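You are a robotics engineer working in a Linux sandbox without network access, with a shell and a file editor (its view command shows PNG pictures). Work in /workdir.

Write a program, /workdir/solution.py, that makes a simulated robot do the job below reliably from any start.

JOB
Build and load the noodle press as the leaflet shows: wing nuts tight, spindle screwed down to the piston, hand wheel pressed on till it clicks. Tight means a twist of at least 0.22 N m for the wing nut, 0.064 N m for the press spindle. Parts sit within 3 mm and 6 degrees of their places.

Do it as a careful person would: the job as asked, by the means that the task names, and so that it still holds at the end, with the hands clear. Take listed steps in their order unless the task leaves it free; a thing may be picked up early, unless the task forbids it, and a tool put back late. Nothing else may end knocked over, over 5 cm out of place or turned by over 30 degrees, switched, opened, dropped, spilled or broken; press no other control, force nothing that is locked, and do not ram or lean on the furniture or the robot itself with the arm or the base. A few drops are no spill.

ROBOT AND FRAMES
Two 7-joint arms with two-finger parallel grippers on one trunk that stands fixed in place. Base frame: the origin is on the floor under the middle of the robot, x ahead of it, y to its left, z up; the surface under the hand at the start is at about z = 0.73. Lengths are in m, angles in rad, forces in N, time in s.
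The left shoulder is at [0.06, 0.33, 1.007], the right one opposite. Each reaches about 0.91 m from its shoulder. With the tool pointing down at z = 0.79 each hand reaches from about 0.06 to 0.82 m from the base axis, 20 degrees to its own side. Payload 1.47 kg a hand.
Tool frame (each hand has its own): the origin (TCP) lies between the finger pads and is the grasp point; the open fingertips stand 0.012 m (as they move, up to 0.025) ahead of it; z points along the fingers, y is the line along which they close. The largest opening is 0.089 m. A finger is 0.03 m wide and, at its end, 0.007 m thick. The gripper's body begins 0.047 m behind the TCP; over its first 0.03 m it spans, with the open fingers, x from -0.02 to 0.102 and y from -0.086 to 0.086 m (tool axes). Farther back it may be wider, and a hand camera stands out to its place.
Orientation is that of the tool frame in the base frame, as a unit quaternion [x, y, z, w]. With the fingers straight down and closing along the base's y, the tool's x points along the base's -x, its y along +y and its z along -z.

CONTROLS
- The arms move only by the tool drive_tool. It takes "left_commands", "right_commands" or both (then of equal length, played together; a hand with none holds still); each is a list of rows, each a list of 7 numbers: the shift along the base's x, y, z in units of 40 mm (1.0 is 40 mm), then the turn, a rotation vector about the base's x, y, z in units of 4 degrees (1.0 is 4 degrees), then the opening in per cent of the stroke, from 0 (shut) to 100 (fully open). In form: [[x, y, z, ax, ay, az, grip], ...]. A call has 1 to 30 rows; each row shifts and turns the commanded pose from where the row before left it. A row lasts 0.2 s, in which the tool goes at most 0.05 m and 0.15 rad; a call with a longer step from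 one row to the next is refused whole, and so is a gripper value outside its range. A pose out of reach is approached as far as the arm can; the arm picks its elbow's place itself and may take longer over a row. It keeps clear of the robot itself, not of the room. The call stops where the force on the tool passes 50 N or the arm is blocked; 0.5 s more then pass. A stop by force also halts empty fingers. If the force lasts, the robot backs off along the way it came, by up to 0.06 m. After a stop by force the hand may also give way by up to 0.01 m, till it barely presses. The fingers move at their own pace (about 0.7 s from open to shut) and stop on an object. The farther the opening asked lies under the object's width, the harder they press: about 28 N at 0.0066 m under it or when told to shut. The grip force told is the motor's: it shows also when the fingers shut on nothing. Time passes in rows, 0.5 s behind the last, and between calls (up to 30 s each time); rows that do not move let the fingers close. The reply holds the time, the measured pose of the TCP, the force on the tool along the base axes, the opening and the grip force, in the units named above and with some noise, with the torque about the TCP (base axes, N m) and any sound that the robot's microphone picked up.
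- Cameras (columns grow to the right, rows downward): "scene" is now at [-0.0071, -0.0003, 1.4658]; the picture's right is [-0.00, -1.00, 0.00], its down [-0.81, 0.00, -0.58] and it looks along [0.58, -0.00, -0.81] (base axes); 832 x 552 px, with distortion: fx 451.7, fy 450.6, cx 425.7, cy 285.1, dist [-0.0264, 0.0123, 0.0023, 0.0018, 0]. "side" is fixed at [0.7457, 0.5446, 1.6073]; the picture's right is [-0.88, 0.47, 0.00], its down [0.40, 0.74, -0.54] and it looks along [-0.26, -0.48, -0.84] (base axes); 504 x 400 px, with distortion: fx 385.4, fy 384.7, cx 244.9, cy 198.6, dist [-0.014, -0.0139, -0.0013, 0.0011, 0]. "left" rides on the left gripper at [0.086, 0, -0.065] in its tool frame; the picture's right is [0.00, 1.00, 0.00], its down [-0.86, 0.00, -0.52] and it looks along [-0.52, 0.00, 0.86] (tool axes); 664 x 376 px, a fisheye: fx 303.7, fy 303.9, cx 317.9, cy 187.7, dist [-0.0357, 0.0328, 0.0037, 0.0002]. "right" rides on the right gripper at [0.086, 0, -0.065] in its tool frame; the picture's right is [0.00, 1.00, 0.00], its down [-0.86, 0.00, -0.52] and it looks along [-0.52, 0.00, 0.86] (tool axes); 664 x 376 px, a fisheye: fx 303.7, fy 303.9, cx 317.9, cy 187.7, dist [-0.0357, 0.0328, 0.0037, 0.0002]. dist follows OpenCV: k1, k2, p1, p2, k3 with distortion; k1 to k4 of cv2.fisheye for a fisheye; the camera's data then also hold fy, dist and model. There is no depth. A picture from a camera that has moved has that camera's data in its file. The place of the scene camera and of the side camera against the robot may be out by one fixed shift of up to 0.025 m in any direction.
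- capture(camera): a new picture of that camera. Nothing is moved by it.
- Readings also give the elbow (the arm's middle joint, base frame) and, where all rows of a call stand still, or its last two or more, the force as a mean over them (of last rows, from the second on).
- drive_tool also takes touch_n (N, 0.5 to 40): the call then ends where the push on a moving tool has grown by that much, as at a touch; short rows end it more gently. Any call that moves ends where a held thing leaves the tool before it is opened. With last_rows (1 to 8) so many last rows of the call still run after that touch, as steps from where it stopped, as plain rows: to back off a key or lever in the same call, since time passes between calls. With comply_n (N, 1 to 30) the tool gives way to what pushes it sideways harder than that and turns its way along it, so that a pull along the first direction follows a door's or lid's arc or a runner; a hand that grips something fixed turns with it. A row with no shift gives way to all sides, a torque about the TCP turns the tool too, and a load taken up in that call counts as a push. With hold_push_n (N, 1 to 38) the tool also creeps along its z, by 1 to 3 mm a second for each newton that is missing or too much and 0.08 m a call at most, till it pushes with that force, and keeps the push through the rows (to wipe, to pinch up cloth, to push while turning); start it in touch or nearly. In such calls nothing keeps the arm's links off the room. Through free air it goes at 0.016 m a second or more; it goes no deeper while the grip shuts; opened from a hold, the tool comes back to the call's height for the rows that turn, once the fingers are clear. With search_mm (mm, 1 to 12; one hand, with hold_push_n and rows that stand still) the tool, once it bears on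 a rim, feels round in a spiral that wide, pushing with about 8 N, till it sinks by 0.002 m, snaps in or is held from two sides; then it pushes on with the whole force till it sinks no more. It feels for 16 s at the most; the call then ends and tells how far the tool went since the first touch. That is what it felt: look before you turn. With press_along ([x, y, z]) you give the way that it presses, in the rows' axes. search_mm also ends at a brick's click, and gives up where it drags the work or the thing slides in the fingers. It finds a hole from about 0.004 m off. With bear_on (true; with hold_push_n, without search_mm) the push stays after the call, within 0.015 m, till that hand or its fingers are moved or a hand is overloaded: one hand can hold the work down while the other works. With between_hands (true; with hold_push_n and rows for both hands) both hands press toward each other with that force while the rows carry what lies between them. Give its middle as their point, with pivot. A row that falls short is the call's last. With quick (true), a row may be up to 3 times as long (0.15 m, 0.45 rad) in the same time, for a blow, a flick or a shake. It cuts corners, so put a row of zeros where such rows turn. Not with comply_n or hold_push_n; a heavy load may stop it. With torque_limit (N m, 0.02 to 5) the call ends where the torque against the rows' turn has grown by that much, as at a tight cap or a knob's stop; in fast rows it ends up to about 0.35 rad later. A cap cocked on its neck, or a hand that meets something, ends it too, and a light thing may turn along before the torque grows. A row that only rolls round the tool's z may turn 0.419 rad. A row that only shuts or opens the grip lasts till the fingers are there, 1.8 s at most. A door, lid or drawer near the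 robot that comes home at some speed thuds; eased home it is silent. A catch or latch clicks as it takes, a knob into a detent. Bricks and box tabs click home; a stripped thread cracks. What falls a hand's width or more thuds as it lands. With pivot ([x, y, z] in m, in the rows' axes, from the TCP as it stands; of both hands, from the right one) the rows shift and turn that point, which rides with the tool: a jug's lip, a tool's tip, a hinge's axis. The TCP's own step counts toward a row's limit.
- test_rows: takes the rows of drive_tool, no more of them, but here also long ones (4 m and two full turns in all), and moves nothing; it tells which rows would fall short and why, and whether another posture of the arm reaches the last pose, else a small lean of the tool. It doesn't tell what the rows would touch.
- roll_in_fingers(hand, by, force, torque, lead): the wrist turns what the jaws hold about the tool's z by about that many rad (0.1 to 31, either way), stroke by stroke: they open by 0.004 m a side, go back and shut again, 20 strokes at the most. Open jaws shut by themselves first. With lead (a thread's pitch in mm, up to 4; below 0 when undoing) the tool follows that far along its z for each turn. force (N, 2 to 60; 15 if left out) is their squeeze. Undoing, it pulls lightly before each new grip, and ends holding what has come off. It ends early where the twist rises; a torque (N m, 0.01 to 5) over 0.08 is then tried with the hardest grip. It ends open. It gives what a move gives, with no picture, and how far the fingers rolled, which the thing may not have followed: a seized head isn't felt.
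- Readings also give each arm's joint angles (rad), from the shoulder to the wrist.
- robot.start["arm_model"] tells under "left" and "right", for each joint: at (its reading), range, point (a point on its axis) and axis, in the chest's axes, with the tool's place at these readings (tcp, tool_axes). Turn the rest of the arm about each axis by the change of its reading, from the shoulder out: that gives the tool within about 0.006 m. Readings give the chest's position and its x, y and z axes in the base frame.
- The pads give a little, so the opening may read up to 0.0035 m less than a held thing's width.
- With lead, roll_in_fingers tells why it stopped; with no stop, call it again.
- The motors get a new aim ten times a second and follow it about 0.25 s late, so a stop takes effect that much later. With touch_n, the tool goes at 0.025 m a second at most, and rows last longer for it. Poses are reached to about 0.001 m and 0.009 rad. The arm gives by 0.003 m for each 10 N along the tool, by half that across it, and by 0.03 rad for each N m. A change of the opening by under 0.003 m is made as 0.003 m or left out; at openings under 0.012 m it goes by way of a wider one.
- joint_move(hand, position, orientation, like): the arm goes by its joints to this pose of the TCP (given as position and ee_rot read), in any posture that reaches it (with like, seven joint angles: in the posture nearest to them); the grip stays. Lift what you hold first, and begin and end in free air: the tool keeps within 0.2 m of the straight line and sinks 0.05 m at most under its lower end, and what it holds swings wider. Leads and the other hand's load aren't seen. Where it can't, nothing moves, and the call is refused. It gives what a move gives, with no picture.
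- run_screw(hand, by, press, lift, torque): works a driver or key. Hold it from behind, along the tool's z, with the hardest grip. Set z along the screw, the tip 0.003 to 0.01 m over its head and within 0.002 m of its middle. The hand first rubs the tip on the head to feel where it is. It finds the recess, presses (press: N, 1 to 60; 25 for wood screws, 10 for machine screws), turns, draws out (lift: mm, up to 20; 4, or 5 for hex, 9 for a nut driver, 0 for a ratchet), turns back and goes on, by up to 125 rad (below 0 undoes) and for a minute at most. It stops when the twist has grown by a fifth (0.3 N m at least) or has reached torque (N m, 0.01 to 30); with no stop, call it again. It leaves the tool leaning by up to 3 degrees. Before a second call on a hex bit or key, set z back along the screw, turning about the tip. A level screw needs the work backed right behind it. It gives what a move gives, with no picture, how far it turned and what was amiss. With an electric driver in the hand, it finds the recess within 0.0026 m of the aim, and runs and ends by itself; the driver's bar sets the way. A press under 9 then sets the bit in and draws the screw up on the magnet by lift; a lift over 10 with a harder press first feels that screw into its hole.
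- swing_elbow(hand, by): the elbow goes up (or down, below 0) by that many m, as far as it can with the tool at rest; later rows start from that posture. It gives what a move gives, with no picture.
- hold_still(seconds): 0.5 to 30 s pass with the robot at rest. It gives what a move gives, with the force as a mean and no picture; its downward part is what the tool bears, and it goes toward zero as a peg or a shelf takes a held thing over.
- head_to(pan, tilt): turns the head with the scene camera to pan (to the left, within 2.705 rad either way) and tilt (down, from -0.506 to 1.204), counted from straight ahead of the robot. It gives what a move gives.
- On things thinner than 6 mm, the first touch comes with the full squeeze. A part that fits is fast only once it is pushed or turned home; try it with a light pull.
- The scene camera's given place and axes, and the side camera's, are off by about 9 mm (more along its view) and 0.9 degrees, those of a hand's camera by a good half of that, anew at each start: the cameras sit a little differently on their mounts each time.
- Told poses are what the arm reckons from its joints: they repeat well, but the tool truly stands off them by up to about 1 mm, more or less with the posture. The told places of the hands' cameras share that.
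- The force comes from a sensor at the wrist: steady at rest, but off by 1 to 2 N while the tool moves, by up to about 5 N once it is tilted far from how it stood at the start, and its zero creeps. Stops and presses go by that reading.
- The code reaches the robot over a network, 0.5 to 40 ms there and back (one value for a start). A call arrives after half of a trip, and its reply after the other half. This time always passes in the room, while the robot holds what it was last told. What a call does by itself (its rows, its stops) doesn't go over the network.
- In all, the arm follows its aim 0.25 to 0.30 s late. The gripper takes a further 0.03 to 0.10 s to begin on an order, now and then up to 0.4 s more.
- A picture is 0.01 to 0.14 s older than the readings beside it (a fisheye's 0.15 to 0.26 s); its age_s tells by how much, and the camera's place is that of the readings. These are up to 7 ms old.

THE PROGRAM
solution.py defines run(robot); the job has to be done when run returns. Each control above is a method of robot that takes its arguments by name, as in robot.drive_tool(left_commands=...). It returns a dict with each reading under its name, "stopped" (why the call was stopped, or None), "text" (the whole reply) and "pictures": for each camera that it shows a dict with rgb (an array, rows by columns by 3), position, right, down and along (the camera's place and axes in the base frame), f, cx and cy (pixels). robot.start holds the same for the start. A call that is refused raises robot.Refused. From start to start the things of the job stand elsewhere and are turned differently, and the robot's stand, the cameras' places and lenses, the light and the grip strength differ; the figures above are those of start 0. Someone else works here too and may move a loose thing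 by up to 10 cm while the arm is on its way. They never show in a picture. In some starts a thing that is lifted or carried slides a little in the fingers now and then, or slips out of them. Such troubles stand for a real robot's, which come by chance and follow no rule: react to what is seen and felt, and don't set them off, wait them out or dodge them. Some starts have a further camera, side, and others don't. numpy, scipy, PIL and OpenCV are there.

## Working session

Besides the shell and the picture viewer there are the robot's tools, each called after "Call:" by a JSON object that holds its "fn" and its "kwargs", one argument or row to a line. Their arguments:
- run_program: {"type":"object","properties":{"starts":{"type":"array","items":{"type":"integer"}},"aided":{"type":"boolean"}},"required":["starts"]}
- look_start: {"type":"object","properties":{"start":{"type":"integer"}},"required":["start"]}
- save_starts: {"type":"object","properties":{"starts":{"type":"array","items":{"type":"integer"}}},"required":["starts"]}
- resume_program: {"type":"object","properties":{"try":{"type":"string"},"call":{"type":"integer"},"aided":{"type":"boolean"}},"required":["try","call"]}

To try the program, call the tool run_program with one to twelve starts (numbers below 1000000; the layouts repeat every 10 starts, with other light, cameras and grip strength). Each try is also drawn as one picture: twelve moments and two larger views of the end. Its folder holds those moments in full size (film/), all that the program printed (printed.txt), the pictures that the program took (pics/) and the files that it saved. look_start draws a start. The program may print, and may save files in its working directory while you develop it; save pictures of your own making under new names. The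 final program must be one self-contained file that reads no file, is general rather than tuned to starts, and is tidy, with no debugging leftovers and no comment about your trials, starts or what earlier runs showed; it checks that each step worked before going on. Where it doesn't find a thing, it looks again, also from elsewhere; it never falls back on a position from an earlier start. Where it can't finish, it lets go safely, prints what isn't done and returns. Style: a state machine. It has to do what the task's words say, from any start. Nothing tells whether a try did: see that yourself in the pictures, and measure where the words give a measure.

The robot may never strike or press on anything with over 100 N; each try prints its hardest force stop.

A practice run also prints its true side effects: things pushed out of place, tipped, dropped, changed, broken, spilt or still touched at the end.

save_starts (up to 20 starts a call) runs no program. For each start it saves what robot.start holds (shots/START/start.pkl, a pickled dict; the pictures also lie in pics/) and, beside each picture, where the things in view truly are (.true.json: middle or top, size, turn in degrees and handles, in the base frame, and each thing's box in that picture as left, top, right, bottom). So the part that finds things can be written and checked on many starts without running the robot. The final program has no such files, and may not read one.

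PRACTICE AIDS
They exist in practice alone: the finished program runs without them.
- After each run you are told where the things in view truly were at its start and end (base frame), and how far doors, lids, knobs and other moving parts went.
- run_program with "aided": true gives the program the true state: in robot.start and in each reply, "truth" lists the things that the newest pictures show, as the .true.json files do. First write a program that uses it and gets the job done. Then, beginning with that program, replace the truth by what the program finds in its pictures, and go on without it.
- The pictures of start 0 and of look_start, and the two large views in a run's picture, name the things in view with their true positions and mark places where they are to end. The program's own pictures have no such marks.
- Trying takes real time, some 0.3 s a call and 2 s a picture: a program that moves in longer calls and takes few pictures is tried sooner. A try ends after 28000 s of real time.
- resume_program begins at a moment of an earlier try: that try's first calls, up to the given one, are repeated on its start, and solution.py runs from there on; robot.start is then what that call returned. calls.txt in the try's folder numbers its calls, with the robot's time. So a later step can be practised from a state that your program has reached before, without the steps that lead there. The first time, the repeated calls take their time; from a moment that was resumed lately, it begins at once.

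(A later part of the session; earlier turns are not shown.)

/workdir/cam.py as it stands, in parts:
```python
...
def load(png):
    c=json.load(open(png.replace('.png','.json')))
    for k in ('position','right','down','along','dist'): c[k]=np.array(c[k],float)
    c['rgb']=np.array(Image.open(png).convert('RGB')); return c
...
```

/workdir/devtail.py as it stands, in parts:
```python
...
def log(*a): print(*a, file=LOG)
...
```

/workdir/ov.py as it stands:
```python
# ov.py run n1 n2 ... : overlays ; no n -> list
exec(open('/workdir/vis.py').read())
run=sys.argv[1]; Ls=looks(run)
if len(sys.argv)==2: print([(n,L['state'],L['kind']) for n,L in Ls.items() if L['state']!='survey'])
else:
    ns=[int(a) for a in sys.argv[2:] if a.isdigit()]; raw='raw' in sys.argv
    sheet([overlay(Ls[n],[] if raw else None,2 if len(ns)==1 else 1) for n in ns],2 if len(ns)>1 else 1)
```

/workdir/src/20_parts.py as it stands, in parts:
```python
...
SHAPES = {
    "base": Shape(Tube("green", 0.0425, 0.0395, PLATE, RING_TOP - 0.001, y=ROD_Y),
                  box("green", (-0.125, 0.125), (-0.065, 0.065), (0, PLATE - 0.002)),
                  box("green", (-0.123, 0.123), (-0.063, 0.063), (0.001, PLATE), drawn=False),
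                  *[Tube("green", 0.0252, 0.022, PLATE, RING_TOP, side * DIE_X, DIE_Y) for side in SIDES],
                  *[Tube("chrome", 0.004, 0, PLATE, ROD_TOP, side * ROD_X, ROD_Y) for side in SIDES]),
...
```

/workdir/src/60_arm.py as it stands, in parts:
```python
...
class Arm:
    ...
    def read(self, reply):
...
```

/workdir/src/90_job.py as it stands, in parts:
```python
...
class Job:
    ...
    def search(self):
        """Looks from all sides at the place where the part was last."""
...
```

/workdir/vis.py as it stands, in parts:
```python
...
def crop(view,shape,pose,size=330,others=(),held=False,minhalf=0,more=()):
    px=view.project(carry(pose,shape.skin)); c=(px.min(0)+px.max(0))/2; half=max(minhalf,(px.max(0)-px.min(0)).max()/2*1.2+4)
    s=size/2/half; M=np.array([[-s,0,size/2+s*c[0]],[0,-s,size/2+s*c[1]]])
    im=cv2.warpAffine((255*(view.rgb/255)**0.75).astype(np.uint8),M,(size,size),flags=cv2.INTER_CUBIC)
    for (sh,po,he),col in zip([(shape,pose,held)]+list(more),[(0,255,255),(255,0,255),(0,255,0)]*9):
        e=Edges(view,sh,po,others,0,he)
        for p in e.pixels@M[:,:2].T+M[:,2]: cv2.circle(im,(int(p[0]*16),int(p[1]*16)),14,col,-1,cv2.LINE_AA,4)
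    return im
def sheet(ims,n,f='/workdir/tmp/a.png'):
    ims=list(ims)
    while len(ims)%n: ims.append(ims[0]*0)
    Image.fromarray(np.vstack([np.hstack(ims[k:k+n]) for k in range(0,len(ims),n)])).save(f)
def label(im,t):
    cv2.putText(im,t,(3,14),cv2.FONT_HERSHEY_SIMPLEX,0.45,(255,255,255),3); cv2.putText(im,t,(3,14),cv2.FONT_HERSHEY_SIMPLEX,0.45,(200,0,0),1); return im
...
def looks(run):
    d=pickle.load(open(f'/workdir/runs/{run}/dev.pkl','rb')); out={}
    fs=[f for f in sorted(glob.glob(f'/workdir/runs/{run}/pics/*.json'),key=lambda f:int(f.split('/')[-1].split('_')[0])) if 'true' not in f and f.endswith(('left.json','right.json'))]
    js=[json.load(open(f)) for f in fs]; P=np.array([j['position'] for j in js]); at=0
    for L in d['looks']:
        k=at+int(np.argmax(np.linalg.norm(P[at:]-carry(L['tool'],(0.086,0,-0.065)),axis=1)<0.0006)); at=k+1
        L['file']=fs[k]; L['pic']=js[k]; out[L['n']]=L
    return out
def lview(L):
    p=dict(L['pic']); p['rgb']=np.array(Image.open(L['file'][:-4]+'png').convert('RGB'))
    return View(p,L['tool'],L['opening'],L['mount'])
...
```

View /workdir/runs/011_start0/film.png

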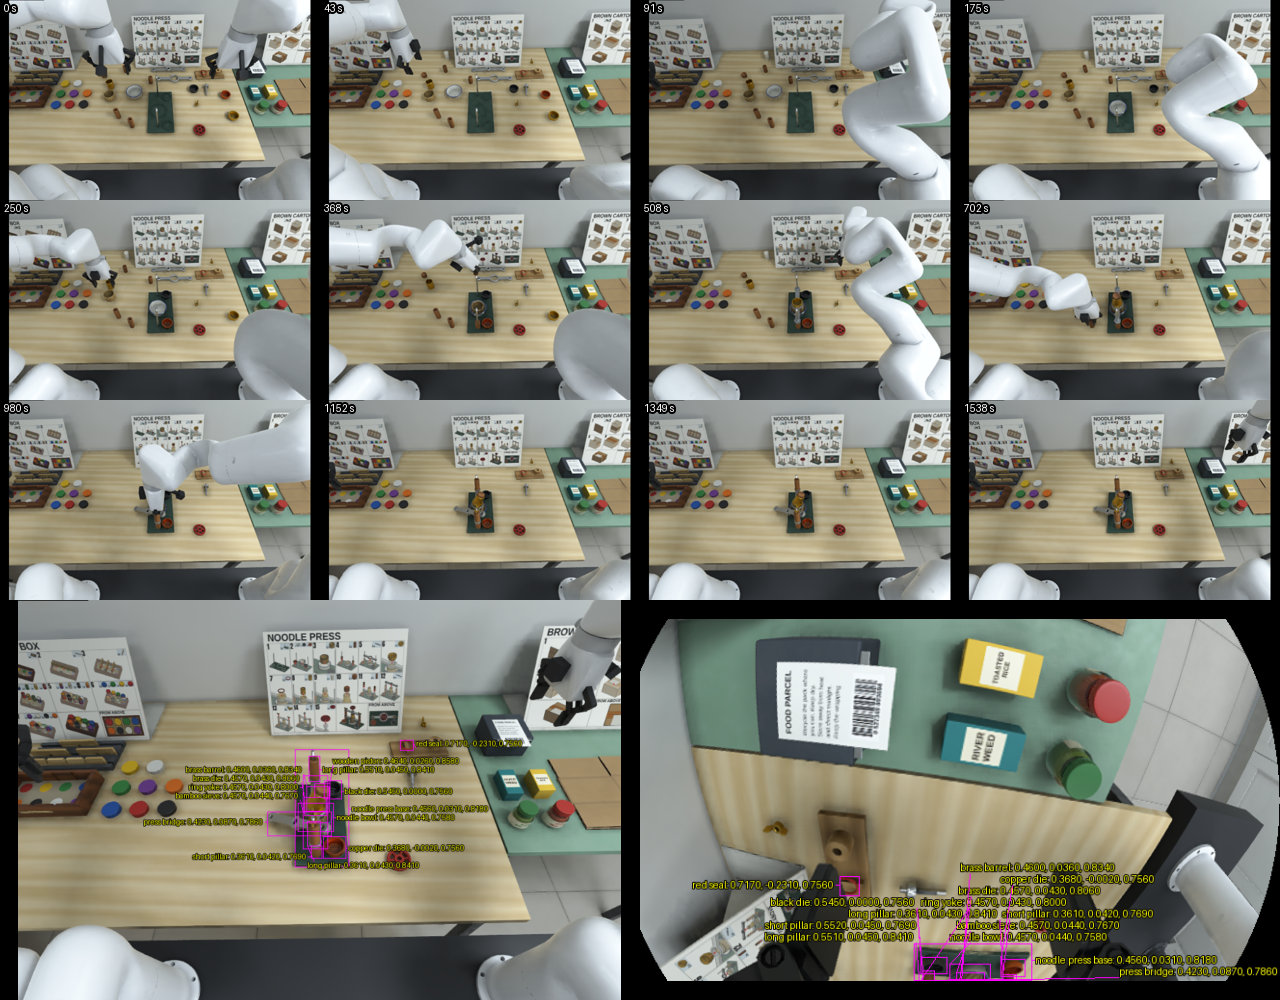

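```bash
cd /workdir && cat > lg.py <<'E'
# lg.py RUN STEP [from] [count]: compact log of one step
import sys,re
L=open(f'runs/{sys.argv[1]}/log.txt').read().split('\n'); on=False; out=[]
for l in L:
    m=re.match(r'\w+ \[(\d+)\]',l)
    if m: on=m[1]==sys.argv[2]
    if on and 'capture' not in l:
        l=re.sub(r'stopped in row (\d+) \(\w+ hand\): the force on the tool.*',r'TOUCH\1',l); l=re.sub(r'\w+ hand out of reach, approached as far as the arm can: row \d+','SHORT',l)
        l=l.replace("{'touch_n': ",'{').replace(', ',' ').replace('0.','.').replace('  ',' ')
        out.append(l[:230])
a=sys.argv[3] if len(sys.argv)>3 else ''
k=next((i for i,l in enumerate(out) if l.startswith(a)),0) if not a.isdigit() else int(a)
print('\n'.join(out[k:k+int(sys.argv[4]) if len(sys.argv)>4 else None]))
E
python3 lg.py 011_start0 14 | head -80;  python3 lg.py 011_start4 5 insert 10; python3 lg.py 011_start8 4 insert 8;  python3 lg.py 011_start0 6 insert 32
```

```text
choose [14] bridge #369
 PLAN bridge direct True left cost 3.5 (2.1 1.3 .1) w .021 lean -22 tip [-34.  . 11.] drop .0 | sw25 r-69 s.614 | sw25 r56 s.375 cpu 1.4
approach [14] bridge #369
 #370 t789 l n24 [.7478 .0508 .8266] F [-.01 .0 .16] T [.02 .02 .0] w .0433 .1 q7 -.789 
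  fit bridge .58 d [.12 .52 . ] rot [ .  .  -.19] at [.7681 -.0185 .73]
take [14] bridge #371
 #372 t791 l n5 [.7533 .0419 .8046] F [.12 -.14 .13] T [.05 .02 .01] w .0433 .1 q7 -.815 
 #373 t794 l n11 {3.5} [.7624 .0247 .7631] F [.2 -.2 .6] T [.06 .05 -.01] w .0433 .1 q7 -.852 
 #374 t795 l n4 [.7624 .0247 .7633] F [.19 -.2 .53] T [.04 .06 -.02] w .0433 .1 q7 -.852 
  fit bridge .57 d [-.57 .25 . ] rot [. . .1] at [.7675 -.0182 .73]
 #376 t796 l n3 [.7625 .0248 .7636] F [.32 -.07 1.01] T [.05 .03 .0] w .0218 28.0 q7 -.85 
carry [14] bridge #376
 #377 t799 l n8 [.7623 .0249 .7985] F [.04 -.08 -1.42] T [.08 .05 -.02] w .0215 27.6 q7 -.841 
 #378 t805 l n29 [.3824 .0397 .988] F [-.62 1.08 -1.81] T [-.13 .0 -.05] w .0211 28.3 q7 1.468 
 #380 t807 l n8 [.4129 .0392 .9726] F [-.26 .88 -2.03] T [-.16 -.02 -.08] w .0211 28.4 q7 1.396 
align [14] bridge #381
  fit base .72 d [.4 .63 . ] rot [.  .  .21] at [.4568 .0327 .73]
  fit rod .00 d [. . .] rot [. . .] at [.3616 .0443 .73]
  fit rod .00 d [. . .] rot [. . .] at [.5516 .047 .73]
  inhand bridge .19 d [-.12 3.93 1.28] rot [ .  1.44 -. ] seat [.4566 .0457 .876]
insert [14] bridge #381
 #382 t809 l n5 [.4134 .0443 .9505] F [-.28 2.46 .39] T [-.04 -.17 -.04] w .0211 28.1 q7 1.403 
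 #383 t812 l n14 {3.5} [.4135 .0436 .9382] F [-.9 2.2 -1.0] T [-.16 -.03 -.06] w .0211 28.3 q7 1.393 
 #384 t814 l n7 {6.0} [.4131 .0451 .9174] F [-.6 3.6 -.1] T [.15 -.13 .09] w .0211 27.5 q7 1.401 
 #385 t817 l n9 {5.0} [.4135 .0455 .9105] F [-1.4 5.3 1.6] T [.17 -.09 .11] w .0211 27.9 q7 1.398 
  height bridge -2.1 drop .0 off [-.25 2.61] calls 4
release [14] bridge #385
 #386 t819 l n3 [.4136 .0455 .9105] F [-.61 1.37 -.28] T [-.17 -.09 -.09] w .0304 .2 q7 1.393 
 #387 t821 l n10 [.3964 .0328 .9554] F [-.52 1.39 -.18] T [-.18 -.07 -.09] w .0304 .1 q7 1.419 
check [14] bridge #388
  fit bridge .02 d [-6.83 1.34 . ] rot [ .  .  -.31] at [.4495 .0496 .876]
insert [5] short pillar #176
 #177 t406 l n5 [.3685 -.091 .9524] F [.52 -.8 -.97] T [.04 .05 -.04] w .0244 27.8 q7 -.077 
 #178 t409 l n14 {3.5} [.369 -.0908 .9409] F [.5 -.7 -.8] T [.05 .07 -.06] w .0244 27.0 q7 -.066 
 #179 t411 l n30 {6.0} [.3692 -.0909 .9242] F [.4 -.7 -1.1] T [.03 .05 -.04] w .0244 27.8 q7 -.059 TOUCH7
  height short pillar 14.8 drop 18.0 off [-.38 -.33] calls 3
release [5] short pillar #179
 #180 t412 l n3 [.3693 -.0909 .9242] F [.49 -.78 -.86] T [.03 .06 -.05] w .0333 .1 q7 -.059 heard: thud
 #181 t415 l n10 [.3704 -.0652 .9669] F [.39 -.78 -.8] T [.05 .04 -.04] w .0333 .0 q7 -.117 
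check [5] short pillar #182
  fit short pillar .14 d [-.08 .18 . ] rot [. . .] at [.3679 -.1039 .744]
insert [4] short pillar #220
 #221 t469 r n5 [.5177 -.0204 .9574] F [-.4 -.17 -.07] T [-.01 -.05 .01] w .0248 28.0 q7 -.052 
 #222 t472 r n13 {3.5} [.518 -.0199 .9453] F [-.2 -.1 .1] T [-.01 -.01 .01] w .0248 27.9 q7 -.056 
 #223 t474 r n30 {6.0} [.5176 -.0195 .9349] F [-.9 -.3 .4] T [-.05 -.06 -.01] w .0248 28.0 q7 -.066 TOUCH5
  height short pillar 146.0 drop 3.0 off [.08 .4 ] calls 3
release [4] short pillar #223
 #224 t475 r n3 [.5177 -.0195 .9349] F [-.5 -.17 .05] T [-.02 -.07 .0] w .0336 .0 q7 -.066 heard: thud
 #225 t477 r n10 [.4913 -.02 .9772] F [-.49 .05 -.07] T [-.03 -.08 -.01] w .0336 .2 q7 -.016 
insert [6] yoke #188
 #189 t422 r n5 [.5091 .0455 .9403] F [-.64 -.53 -1.6] T [.09 -.21 -.01] w .0207 28.2 q7 .195 
 #190 t425 r n13 {3.5} [.5091 .0457 .9332] F [-.7 -.5 -1.0] T [.06 -.18 .0] w .0207 27.7 q7 .194 TOUCH11
 #191 t426 r n4 [.5084 .0448 .9403] F [-.71 -.44 -1.66] T [.04 -.19 .0] w .0207 28.2 q7 .188 
 #192 t429 r n13 {3.5} [.5088 .0452 .9333] F [-1.3 -.1 .7] T [-.01 -.26 -.01] w .0207 27.2 q7 .187 TOUCH11
 #193 t430 r n4 [.5074 .0451 .9404] F [-.7 -.39 -1.75] T [.05 -.16 .0] w .0207 27.6 q7 .194 
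 #194 t433 r n14 {3.5} [.5075 .0462 .9334] F [-.5 -.4 .4] T [.07 -.24 .01] w .0207 27.8 q7 .199 TOUCH11
 #195 t435 r n4 [.5081 .0461 .9403] F [-.83 -.42 -1.55] T [.05 -.21 .01] w .0207 27.8 q7 .201 
 #196 t437 r n13 {3.5} [.5091 .0459 .9333] F [-1.4 -.4 .3] T [.06 -.26 .0] w .0207 27.7 q7 .197 TOUCH11
 #197 t439 r n4 [.5071 .0449 .9402] F [-.62 -.52 -1.62] T [.08 -.15 -.01] w .0207 28.1 q7 .206 
 #198 t441 r n13 {3.5} [.5077 .0453 .9336] F [-.4 -.6 -.2] T [.09 -.26 .01] w .0207 28.1 q7 .202 TOUCH10
 #199 t442 r n4 [.5082 .0462 .9398] F [-.74 -.28 -1.59] T [.02 -.21 .0] w .0207 27.3 q7 .202 
 #200 t445 r n13 {3.5} [.5085 .0465 .9333] F [-1.5 -.8 .4] T [.08 -.27 .0] w .0207 27.7 q7 .204 TOUCH11
 #201 t446 r n4 [.5079 .044 .9401] F [-.57 -.55 -1.74] T [.06 -.16 .0] w .0207 28.2 q7 .201 
 #202 t449 r n13 {3.5} [.5082 .0444 .9332] F [-1.0 -.5 -.3] T [.04 -.2 -.01] w .0207 28.0 q7 .197 TOUCH10
 #203 t450 r n4 [.5065 .0445 .9399] F [-.77 -.5 -1.68] T [.06 -.16 .01] w .0207 27.8 q7 .216 
 #204 t453 r n13 {3.5} [.5061 .045 .9323] F [-1.6 -.7 -.1] T [.09 -.22 .01] w .0207 27.8 q7 .215 TOUCH12
 #205 t455 r n4 [.507 .0436 .9403] F [-.66 -.7 -1.57] T [.11 -.16 .01] w .0207 28.1 q7 .204 
 #206 t458 r n13 {3.5} [.5064 .0439 .9327] F [-3.2 -.1 -.5] T [.13 -.21 .03] w .0207 27.9 q7 .201 TOUCH11
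 #207 t459 r n4 [.5051 .0444 .9407] F [-.87 -.64 -1.66] T [.11 -.18 -.01] w .0207 27.8 q7 .216 
 #208 t462 r n14 {3.5} [.5055 .045 .9315] F [-1.6 -.5 -.4] T [.06 -.18 .07] w .0207 28.1 q7 .215 TOUCH13
 #209 t463 r n4 [.5046 .0455 .9407] F [-.93 -.45 -1.73] T [.04 -.18 .0] w .0207 28.2 q7 .222 
 #210 t467 r n14 {3.5} [.5049 .0451 .9289] F [-1.2 -.6 -1.5] T [.02 -.18 .06] w .0207 28.1 q7 .211 
 #211 t468 r n27 {6.0} [.5049 .0452 .9143] F [-1.0 -1.0 -1.9] T [.09 -.18 .05] w .0207 28.0 q7 .206 TOUCH6
  height yoke 92.9 drop .0 off [-3.99 -.3 ] calls 23
release [6] yoke #211
 #212 t470 r n3 [.5049 .0452 .9143] F [-.9 -.57 -.48] T [.08 -.12 -.01] w .0304 .1 q7 .204 
 #213 t472 r n10 [.5049 .0453 .9639] F [-.81 -.5 -.17] T [.05 -.13 .01] w .0304 .1 q7 .244 
check [6] yoke #214
  fit yoke .75 d [-.41 -.21 . ] rot [ .  .  -.28] at [.4569 .0437 .794]
```

```bash
cd /workdir && export OMP_NUM_THREADS=1 && python3 ov.py 011_start0 375 379 381 388 188 186
```

```text
Traceback (most recent call last):
  File "/workdir/ov.py", line 3, in <module>
    run=sys.argv[1]; Ls=looks(run)
                        ~~~~~^^^^^
  File "<string>", line 35, in looks
ValueError: attempt to get argmax of an empty sequence
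```

View /workdir/tmp/a.png

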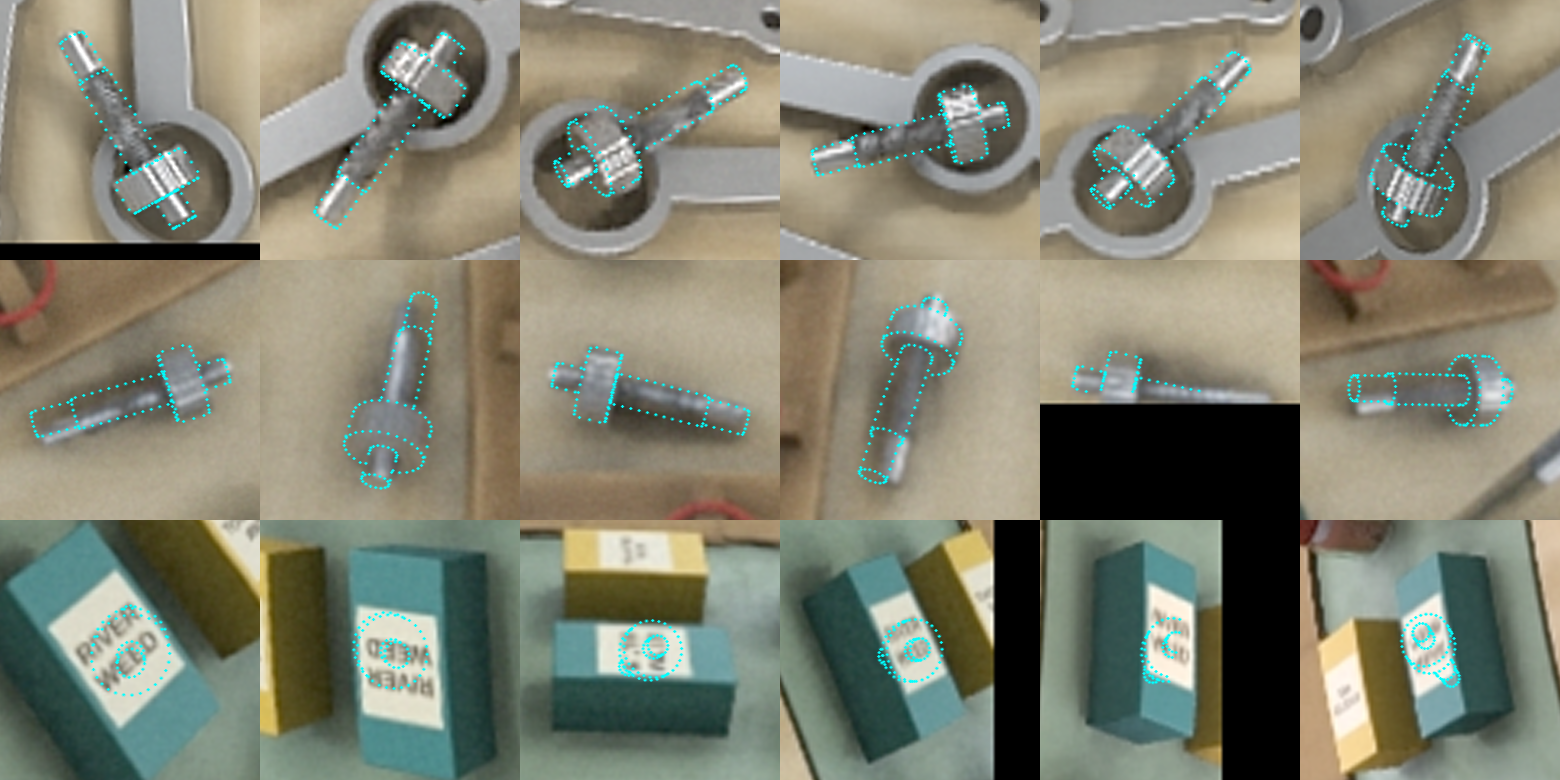

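```bash
cd /workdir && ls runs/011_start0/pics | grep -c png; ls runs/011_start0/pics | grep png | tr '\n' ' ' | cut -c1-1500; echo; grep -c capture runs/011_start0/log.txt; du -sh runs; df -h /workdir | tail -1
```

```text
207
000_left.png 000_right.png 000_scene.png 000_side.png 005_left.png 008_left.png 010_left.png 013_left.png 015_left.png 018_left.png 020_left.png 023_left.png 026_left.png 028_left.png 034_right.png 036_right.png 039_right.png 041_right.png 044_right.png 046_right.png 049_right.png 051_right.png 054_right.png 056_right.png 060_left.png 065_left.png 071_left.png 073_left.png 079_left.png 083_right.png 088_right.png 092_right.png 095_right.png 107_right.png 110_right.png 114_right.png 119_right.png 121_right.png 131_right.png 135_left.png 139_left.png 144_left.png 146_left.png 151_left.png 154_left.png 158_left.png 163_left.png 165_left.png 180_left.png 184_left.png 188_left.png 192_left.png 194_left.png 206_left.png 209_right.png 213_right.png 218_right.png 220_right.png 248_right.png 250_right.png 255_right.png 259_right.png 261_right.png 267_right.png 270_right.png 274_right.png 278_right.png 280_right.png 311_right.png 314_left.png 318_left.png 323_left.png 325_left.png 332_left.png 334_left.png 338_left.png 342_left.png 345_left.png 352_left.png 354_left.png 358_left.png 363_left.png 365_left.png 370_left.png 372_left.png 376_left.png 381_left.png 383_left.png 392_left.png 395_left.png 399_left.png 403_left.png 405_left.png 412_left.png 414_left.png 419_left.png 423_left.png 425_left.png 432_left.png 435_right.png 440_right.png 446_right.png 448_right.png 456_right.png 480_right.png 507_right.png 538_right.png 542_left.png 544_left.png 546_left.png 548_left.png 550_left.png

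203
1.1G	runs
/dev/vda        252G  2.6G   79G   4% /
```

```bash
cd /workdir && export OMP_NUM_THREADS=1 && python3 - <<'E'
s=open('vis.py').read()
a=s.index("    js=[json.load"); b=s.index("    return out\ndef lview")
s=s[:a]+'''    fs=[f for f in fs if not f.split('/')[-1].startswith('000_')][-len(d['looks']):]
    for L,f in zip(d['looks'],fs): L['file']=f; L['pic']=json.load(open(f)); out[L['n']]=L
'''+s[b:]
open('vis.py','w').write(s)
E
python3 ov.py 011_start0 375 379 381 388 188 186
```

```text
(no output)
```

View /workdir/tmp/a.png

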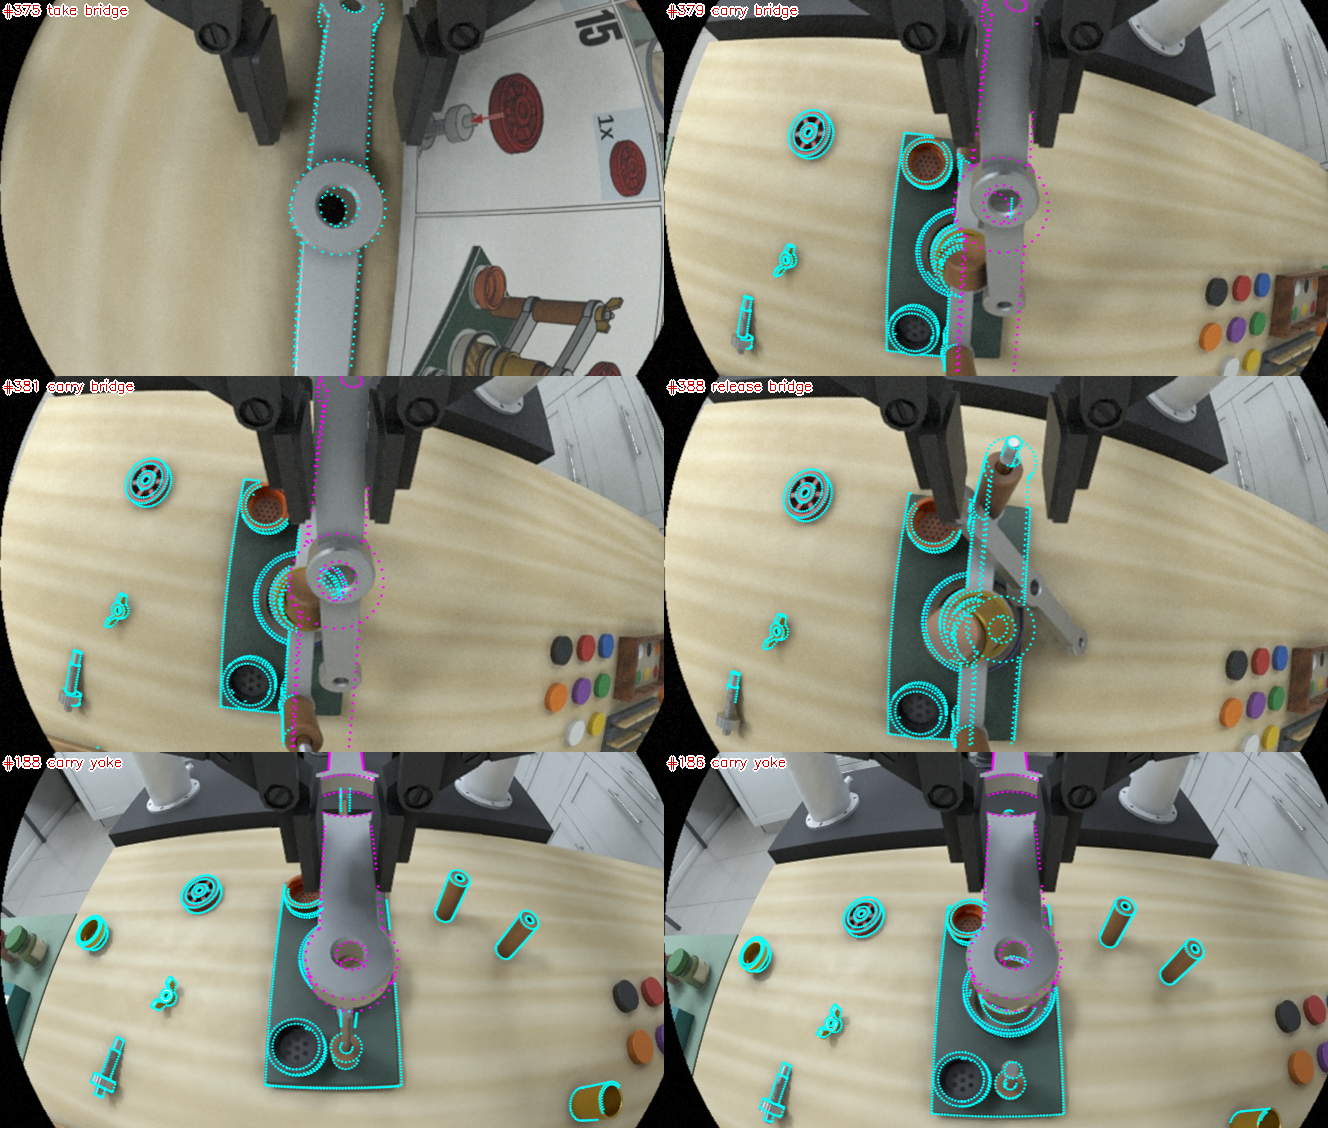

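```bash
cd /workdir && export OMP_NUM_THREADS=1 && cat > ih.py <<'E'
# ih.py run kind ... : take vs carry crops
from vis import *
ims=[]
for spec in sys.argv[1:]:
    run,kind=spec.split(':'); Ls=looks(run); ns=list(Ls)
    c=[n for n in ns if Ls[n]['kind']==kind and Ls[n]['state']=='carry'][:2][-1]; t=[n for n in ns if n<c and Ls[n]['state']=='take'][-1]
    h=Ls[c]['held']
    for n in (t,c):
        v=lview(Ls[n]); ims.append(label(crop(v,SHAPES[kind],v.tool@h,390,held=True),f'{run} {kind} {n}'))
sheet(ims,4)
E
python3 ih.py 011_start0:yoke 011_start0:piston 011_start0:dough 011_start9:bridge 011_start9:yoke 011_start9:dough; grep PLAN runs/011_start[09]/log.txt | grep "piston\|dough\|bridge\|yoke" | cut -c1-170
```

```text
runs/011_start0/log.txt:  PLAN yoke direct True right cost 1.3 (1.1 0.1 0.2) w 0.021 lean -0 tip [47.  0.  2.] drop 0.0 | sw0 r-111 s0.594 | sw0 r-39 s0.510 cpu 0.8
runs/011_start0/log.txt:  PLAN dough direct True left cost 3.8 (0.8 1.2 1.8) w 0.032 lean -45 tip [ 5.  0. 39.] drop 0.04 | sw45 r-32 s0.628 | sw45 r-75 s0.338 cpu 4.4
runs/011_start0/log.txt:  PLAN piston direct True left cost 1.1 (0.5 0.0 0.6) w 0.033 lean -7 tip [ 0.  0. 10.] drop 0.01 | sw7 r-5 s0.559 | sw7 r39 s0.406 cpu 2.8
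runs/011_start0/log.txt:  PLAN bridge direct True left cost 3.5 (2.1 1.3 0.1) w 0.021 lean -22 tip [-34.   0.  11.] drop 0.0 | sw25 r-69 s0.614 | sw25 r56 s0.375 cpu 1.4
runs/011_start9/log.txt:  PLAN yoke direct True right cost 1.5 (1.1 0.2 0.2) w 0.021 lean -0 tip [47.  0.  2.] drop 0.0 | sw0 r-115 s0.602 | sw0 r55 s0.559 cpu 0.8
runs/011_start9/log.txt:  PLAN dough direct True left cost 1.6 (0.3 0.0 1.3) w 0.032 lean -0 tip [ 0.  0. 28.] drop 0.04 | sw0 r6 s0.597 | sw0 r4 s0.562 cpu 5.7
runs/011_start9/log.txt:  PLAN piston direct True left cost 1.2 (0.5 0.0 0.6) w 0.033 lean -7 tip [ 0.  0. 10.] drop 0.01 | sw7 r-88 s0.345 | sw7 r-28 s0.534 cpu 6.8
runs/011_start9/log.txt:  PLAN bridge direct True right cost 3.1 (2.0 0.9 0.1) w 0.021 lean -0 tip [-63.   0.   5.] drop 0.0 | sw12 r72 s0.618 | sw12 r62 s0.468 cpu 1.5
```

View /workdir/tmp/a.png

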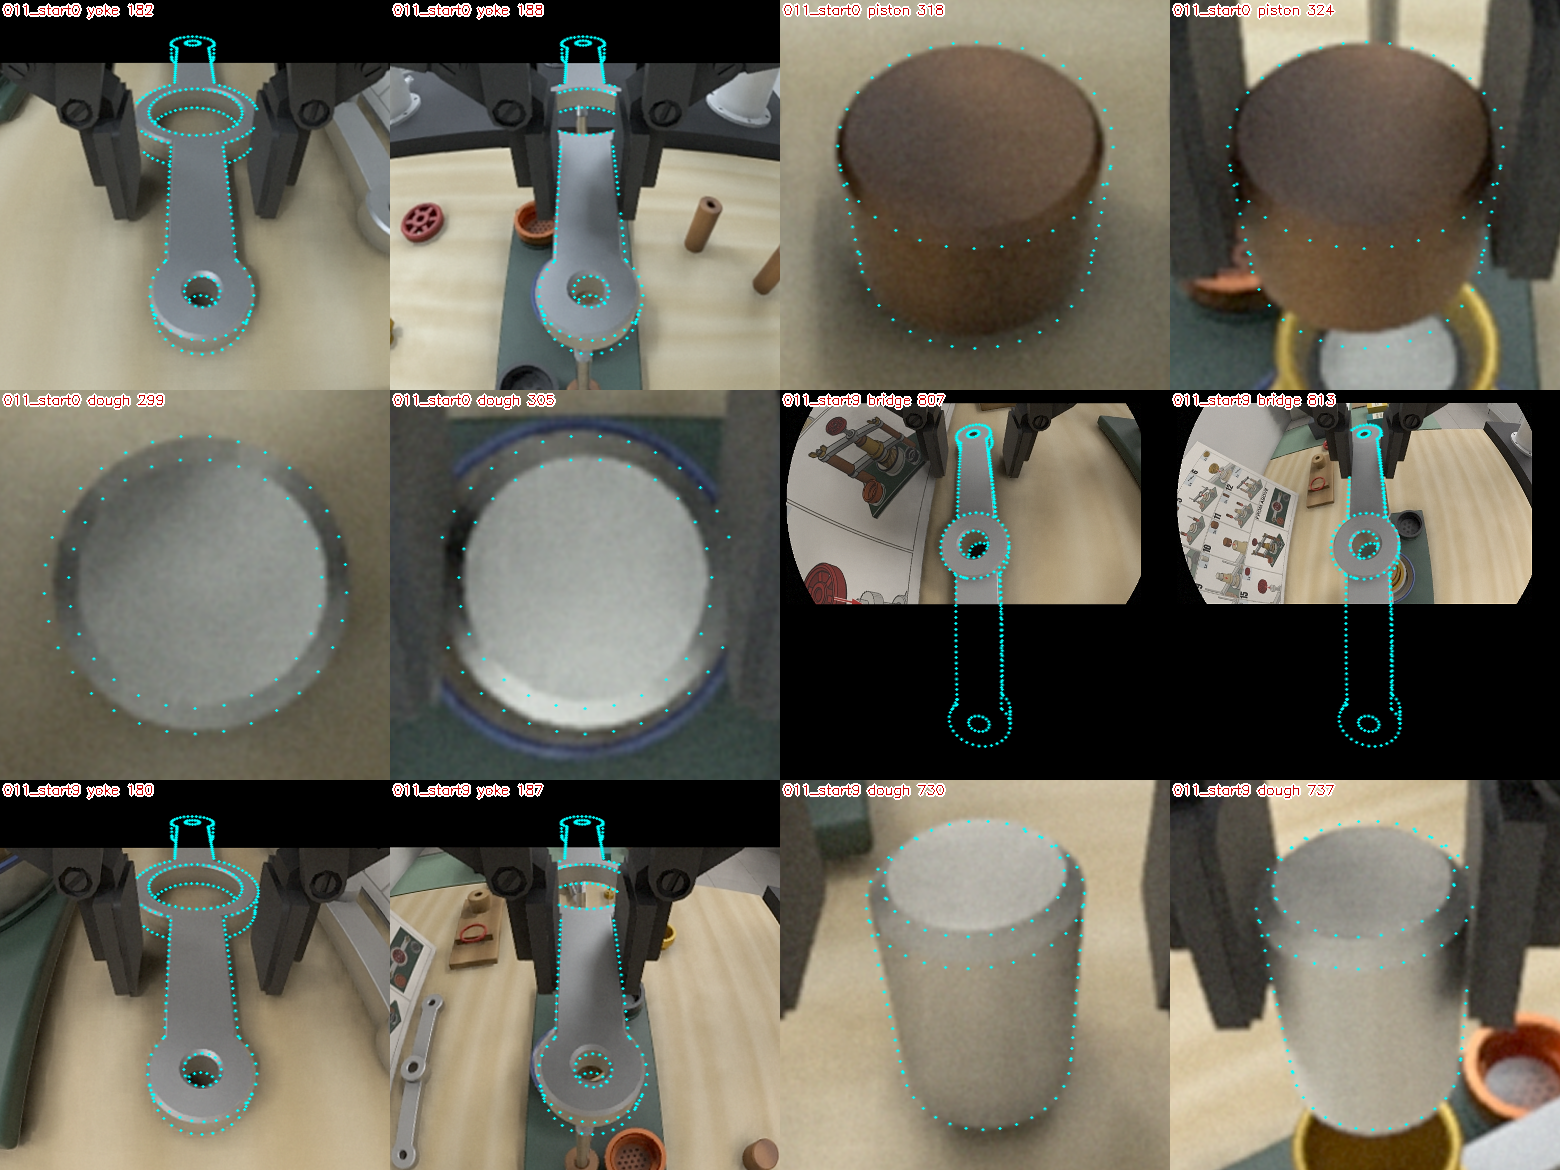

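```bash
cd /workdir && python3 - <<'E'
import re,json,glob,numpy as np
for i in (0,4,6,7,9):
    T=[t for f in glob.glob(f'shots/{i}/pics/*.true.json') for t in json.load(open(f))['things'] if t['name']=='noodle press base'][0]
    out=[];arm=''
    for l in open(f'runs/011_start{i}/log.txt'):
        m=re.search(r'PLAN (.*) direct \w+ (\w)',l)
        if m: kind,arm=m[1],m[2]
        m=re.search(r'fit base ([\d.]+) .* at (\[.*\])',l)
        if m:
            d=(np.array(eval(m[2]))-T['centre'])[:2]*1e3; out.append(f"{kind[:4]}.{arm} {m[1][1:]} ({d[0]:.1f},{d[1]:.1f})")
    print(i,T['yaw'],' | '.join(out[:20]))
E
```

```text
0 1.0 bowl.l .51 (1.0,1.2) | copp.r .63 (0.5,0.3) | blac.r .65 (0.0,-0.2) | siev.l .69 (0.1,1.0) | shor.l .74 (1.1,1.2) | shor.l .70 (1.3,1.4) | yoke.r .63 (5.4,0.3) | bras.r .64 (0.2,-0.1) | seal.r .72 (0.1,-0.4) | barr.l .64 (-0.2,1.0) | doug.l .65 (0.9,1.2) | pist.l .73 (0.8,1.1) | long.l .70 (0.8,1.1) | long.l .68 (0.4,1.0) | brid.l .72 (0.8,1.7) | wing.r .58 (0.1,0.5)
4 178.0 bowl.l .59 (1.2,0.5) | copp.r .55 (0.1,0.4) | blac.r .59 (0.2,0.3) | siev.l .60 (1.3,1.0) | shor.r .74 (0.9,0.4) | shor.l .70 (0.7,0.4) | yoke.r .72 (0.4,0.6) | bras.r .61 (0.2,0.2) | seal.r .61 (0.3,0.2) | seal.r .61 (0.1,0.2) | seal.r .58 (0.4,0.3) | seal.r .60 (0.7,0.1) | barr.r .61 (0.3,0.4)
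6 -89.0 bowl.l .52 (0.3,-0.2) | copp.l .54 (-0.5,-0.9) | blac.r .57 (0.9,-0.5) | siev.l .63 (0.4,0.0) | shor.l .72 (1.3,0.6) | shor.r .65 (2.2,1.0) | yoke.r .74 (2.7,0.4) | bras.r .62 (1.9,0.0) | seal.r .61 (2.1,-0.2) | seal.r .61 (1.7,0.0) | barr.l .63 (0.8,-0.2) | doug.l .66 (0.9,0.0) | pist.l .70 (0.9,0.3) | long.l .66 (1.1,0.0) | long.l .72 (1.2,-0.2)
7 -85.0 bowl.l .60 (-0.7,0.1) | copp.r .62 (0.4,-1.1) | blac.r .65 (0.4,-0.6) | siev.l .64 (-1.3,-0.9) | shor.l .77 (-1.0,0.0) | shor.l .70 (-0.9,0.3) | yoke.l .79 (-1.0,0.1) | bras.r .65 (0.1,-0.6) | seal.r .66 (-0.1,-0.8) | barr.l .62 (-1.3,-0.7) | doug.l .70 (-1.2,-0.3) | pist.l .72 (-1.2,-0.4) | long.l .64 (-1.4,-0.4)
9 -90.0 bowl.l .56 (-0.7,2.0) | copp.l .59 (-1.6,-0.3) | blac.r .63 (0.3,-1.0) | siev.l .64 (-2.0,0.2) | shor.l .71 (-0.8,0.9) | shor.l .66 (-0.8,0.7) | yoke.r .81 (0.5,-0.8) | bras.r .65 (0.0,-0.9) | seal.r .62 (0.1,-1.1) | seal.r .66 (-0.2,-0.7) | seal.r .58 (0.0,-1.0) | seal.r .63 (0.0,-0.8) | seal.r .67 (-0.2,-0.7) | seal.r .67 (0.2,-0.9) | barr.l .61 (-1.3,-0.1) | doug.l .67 (-1.2,0.0) | pist.l .73 (-1.2,0.0) | long.l .62 (-1.0,0.2) | long.l .71 (-0.8,-0.1) | brid.r .85 (0.5,0.3)
```

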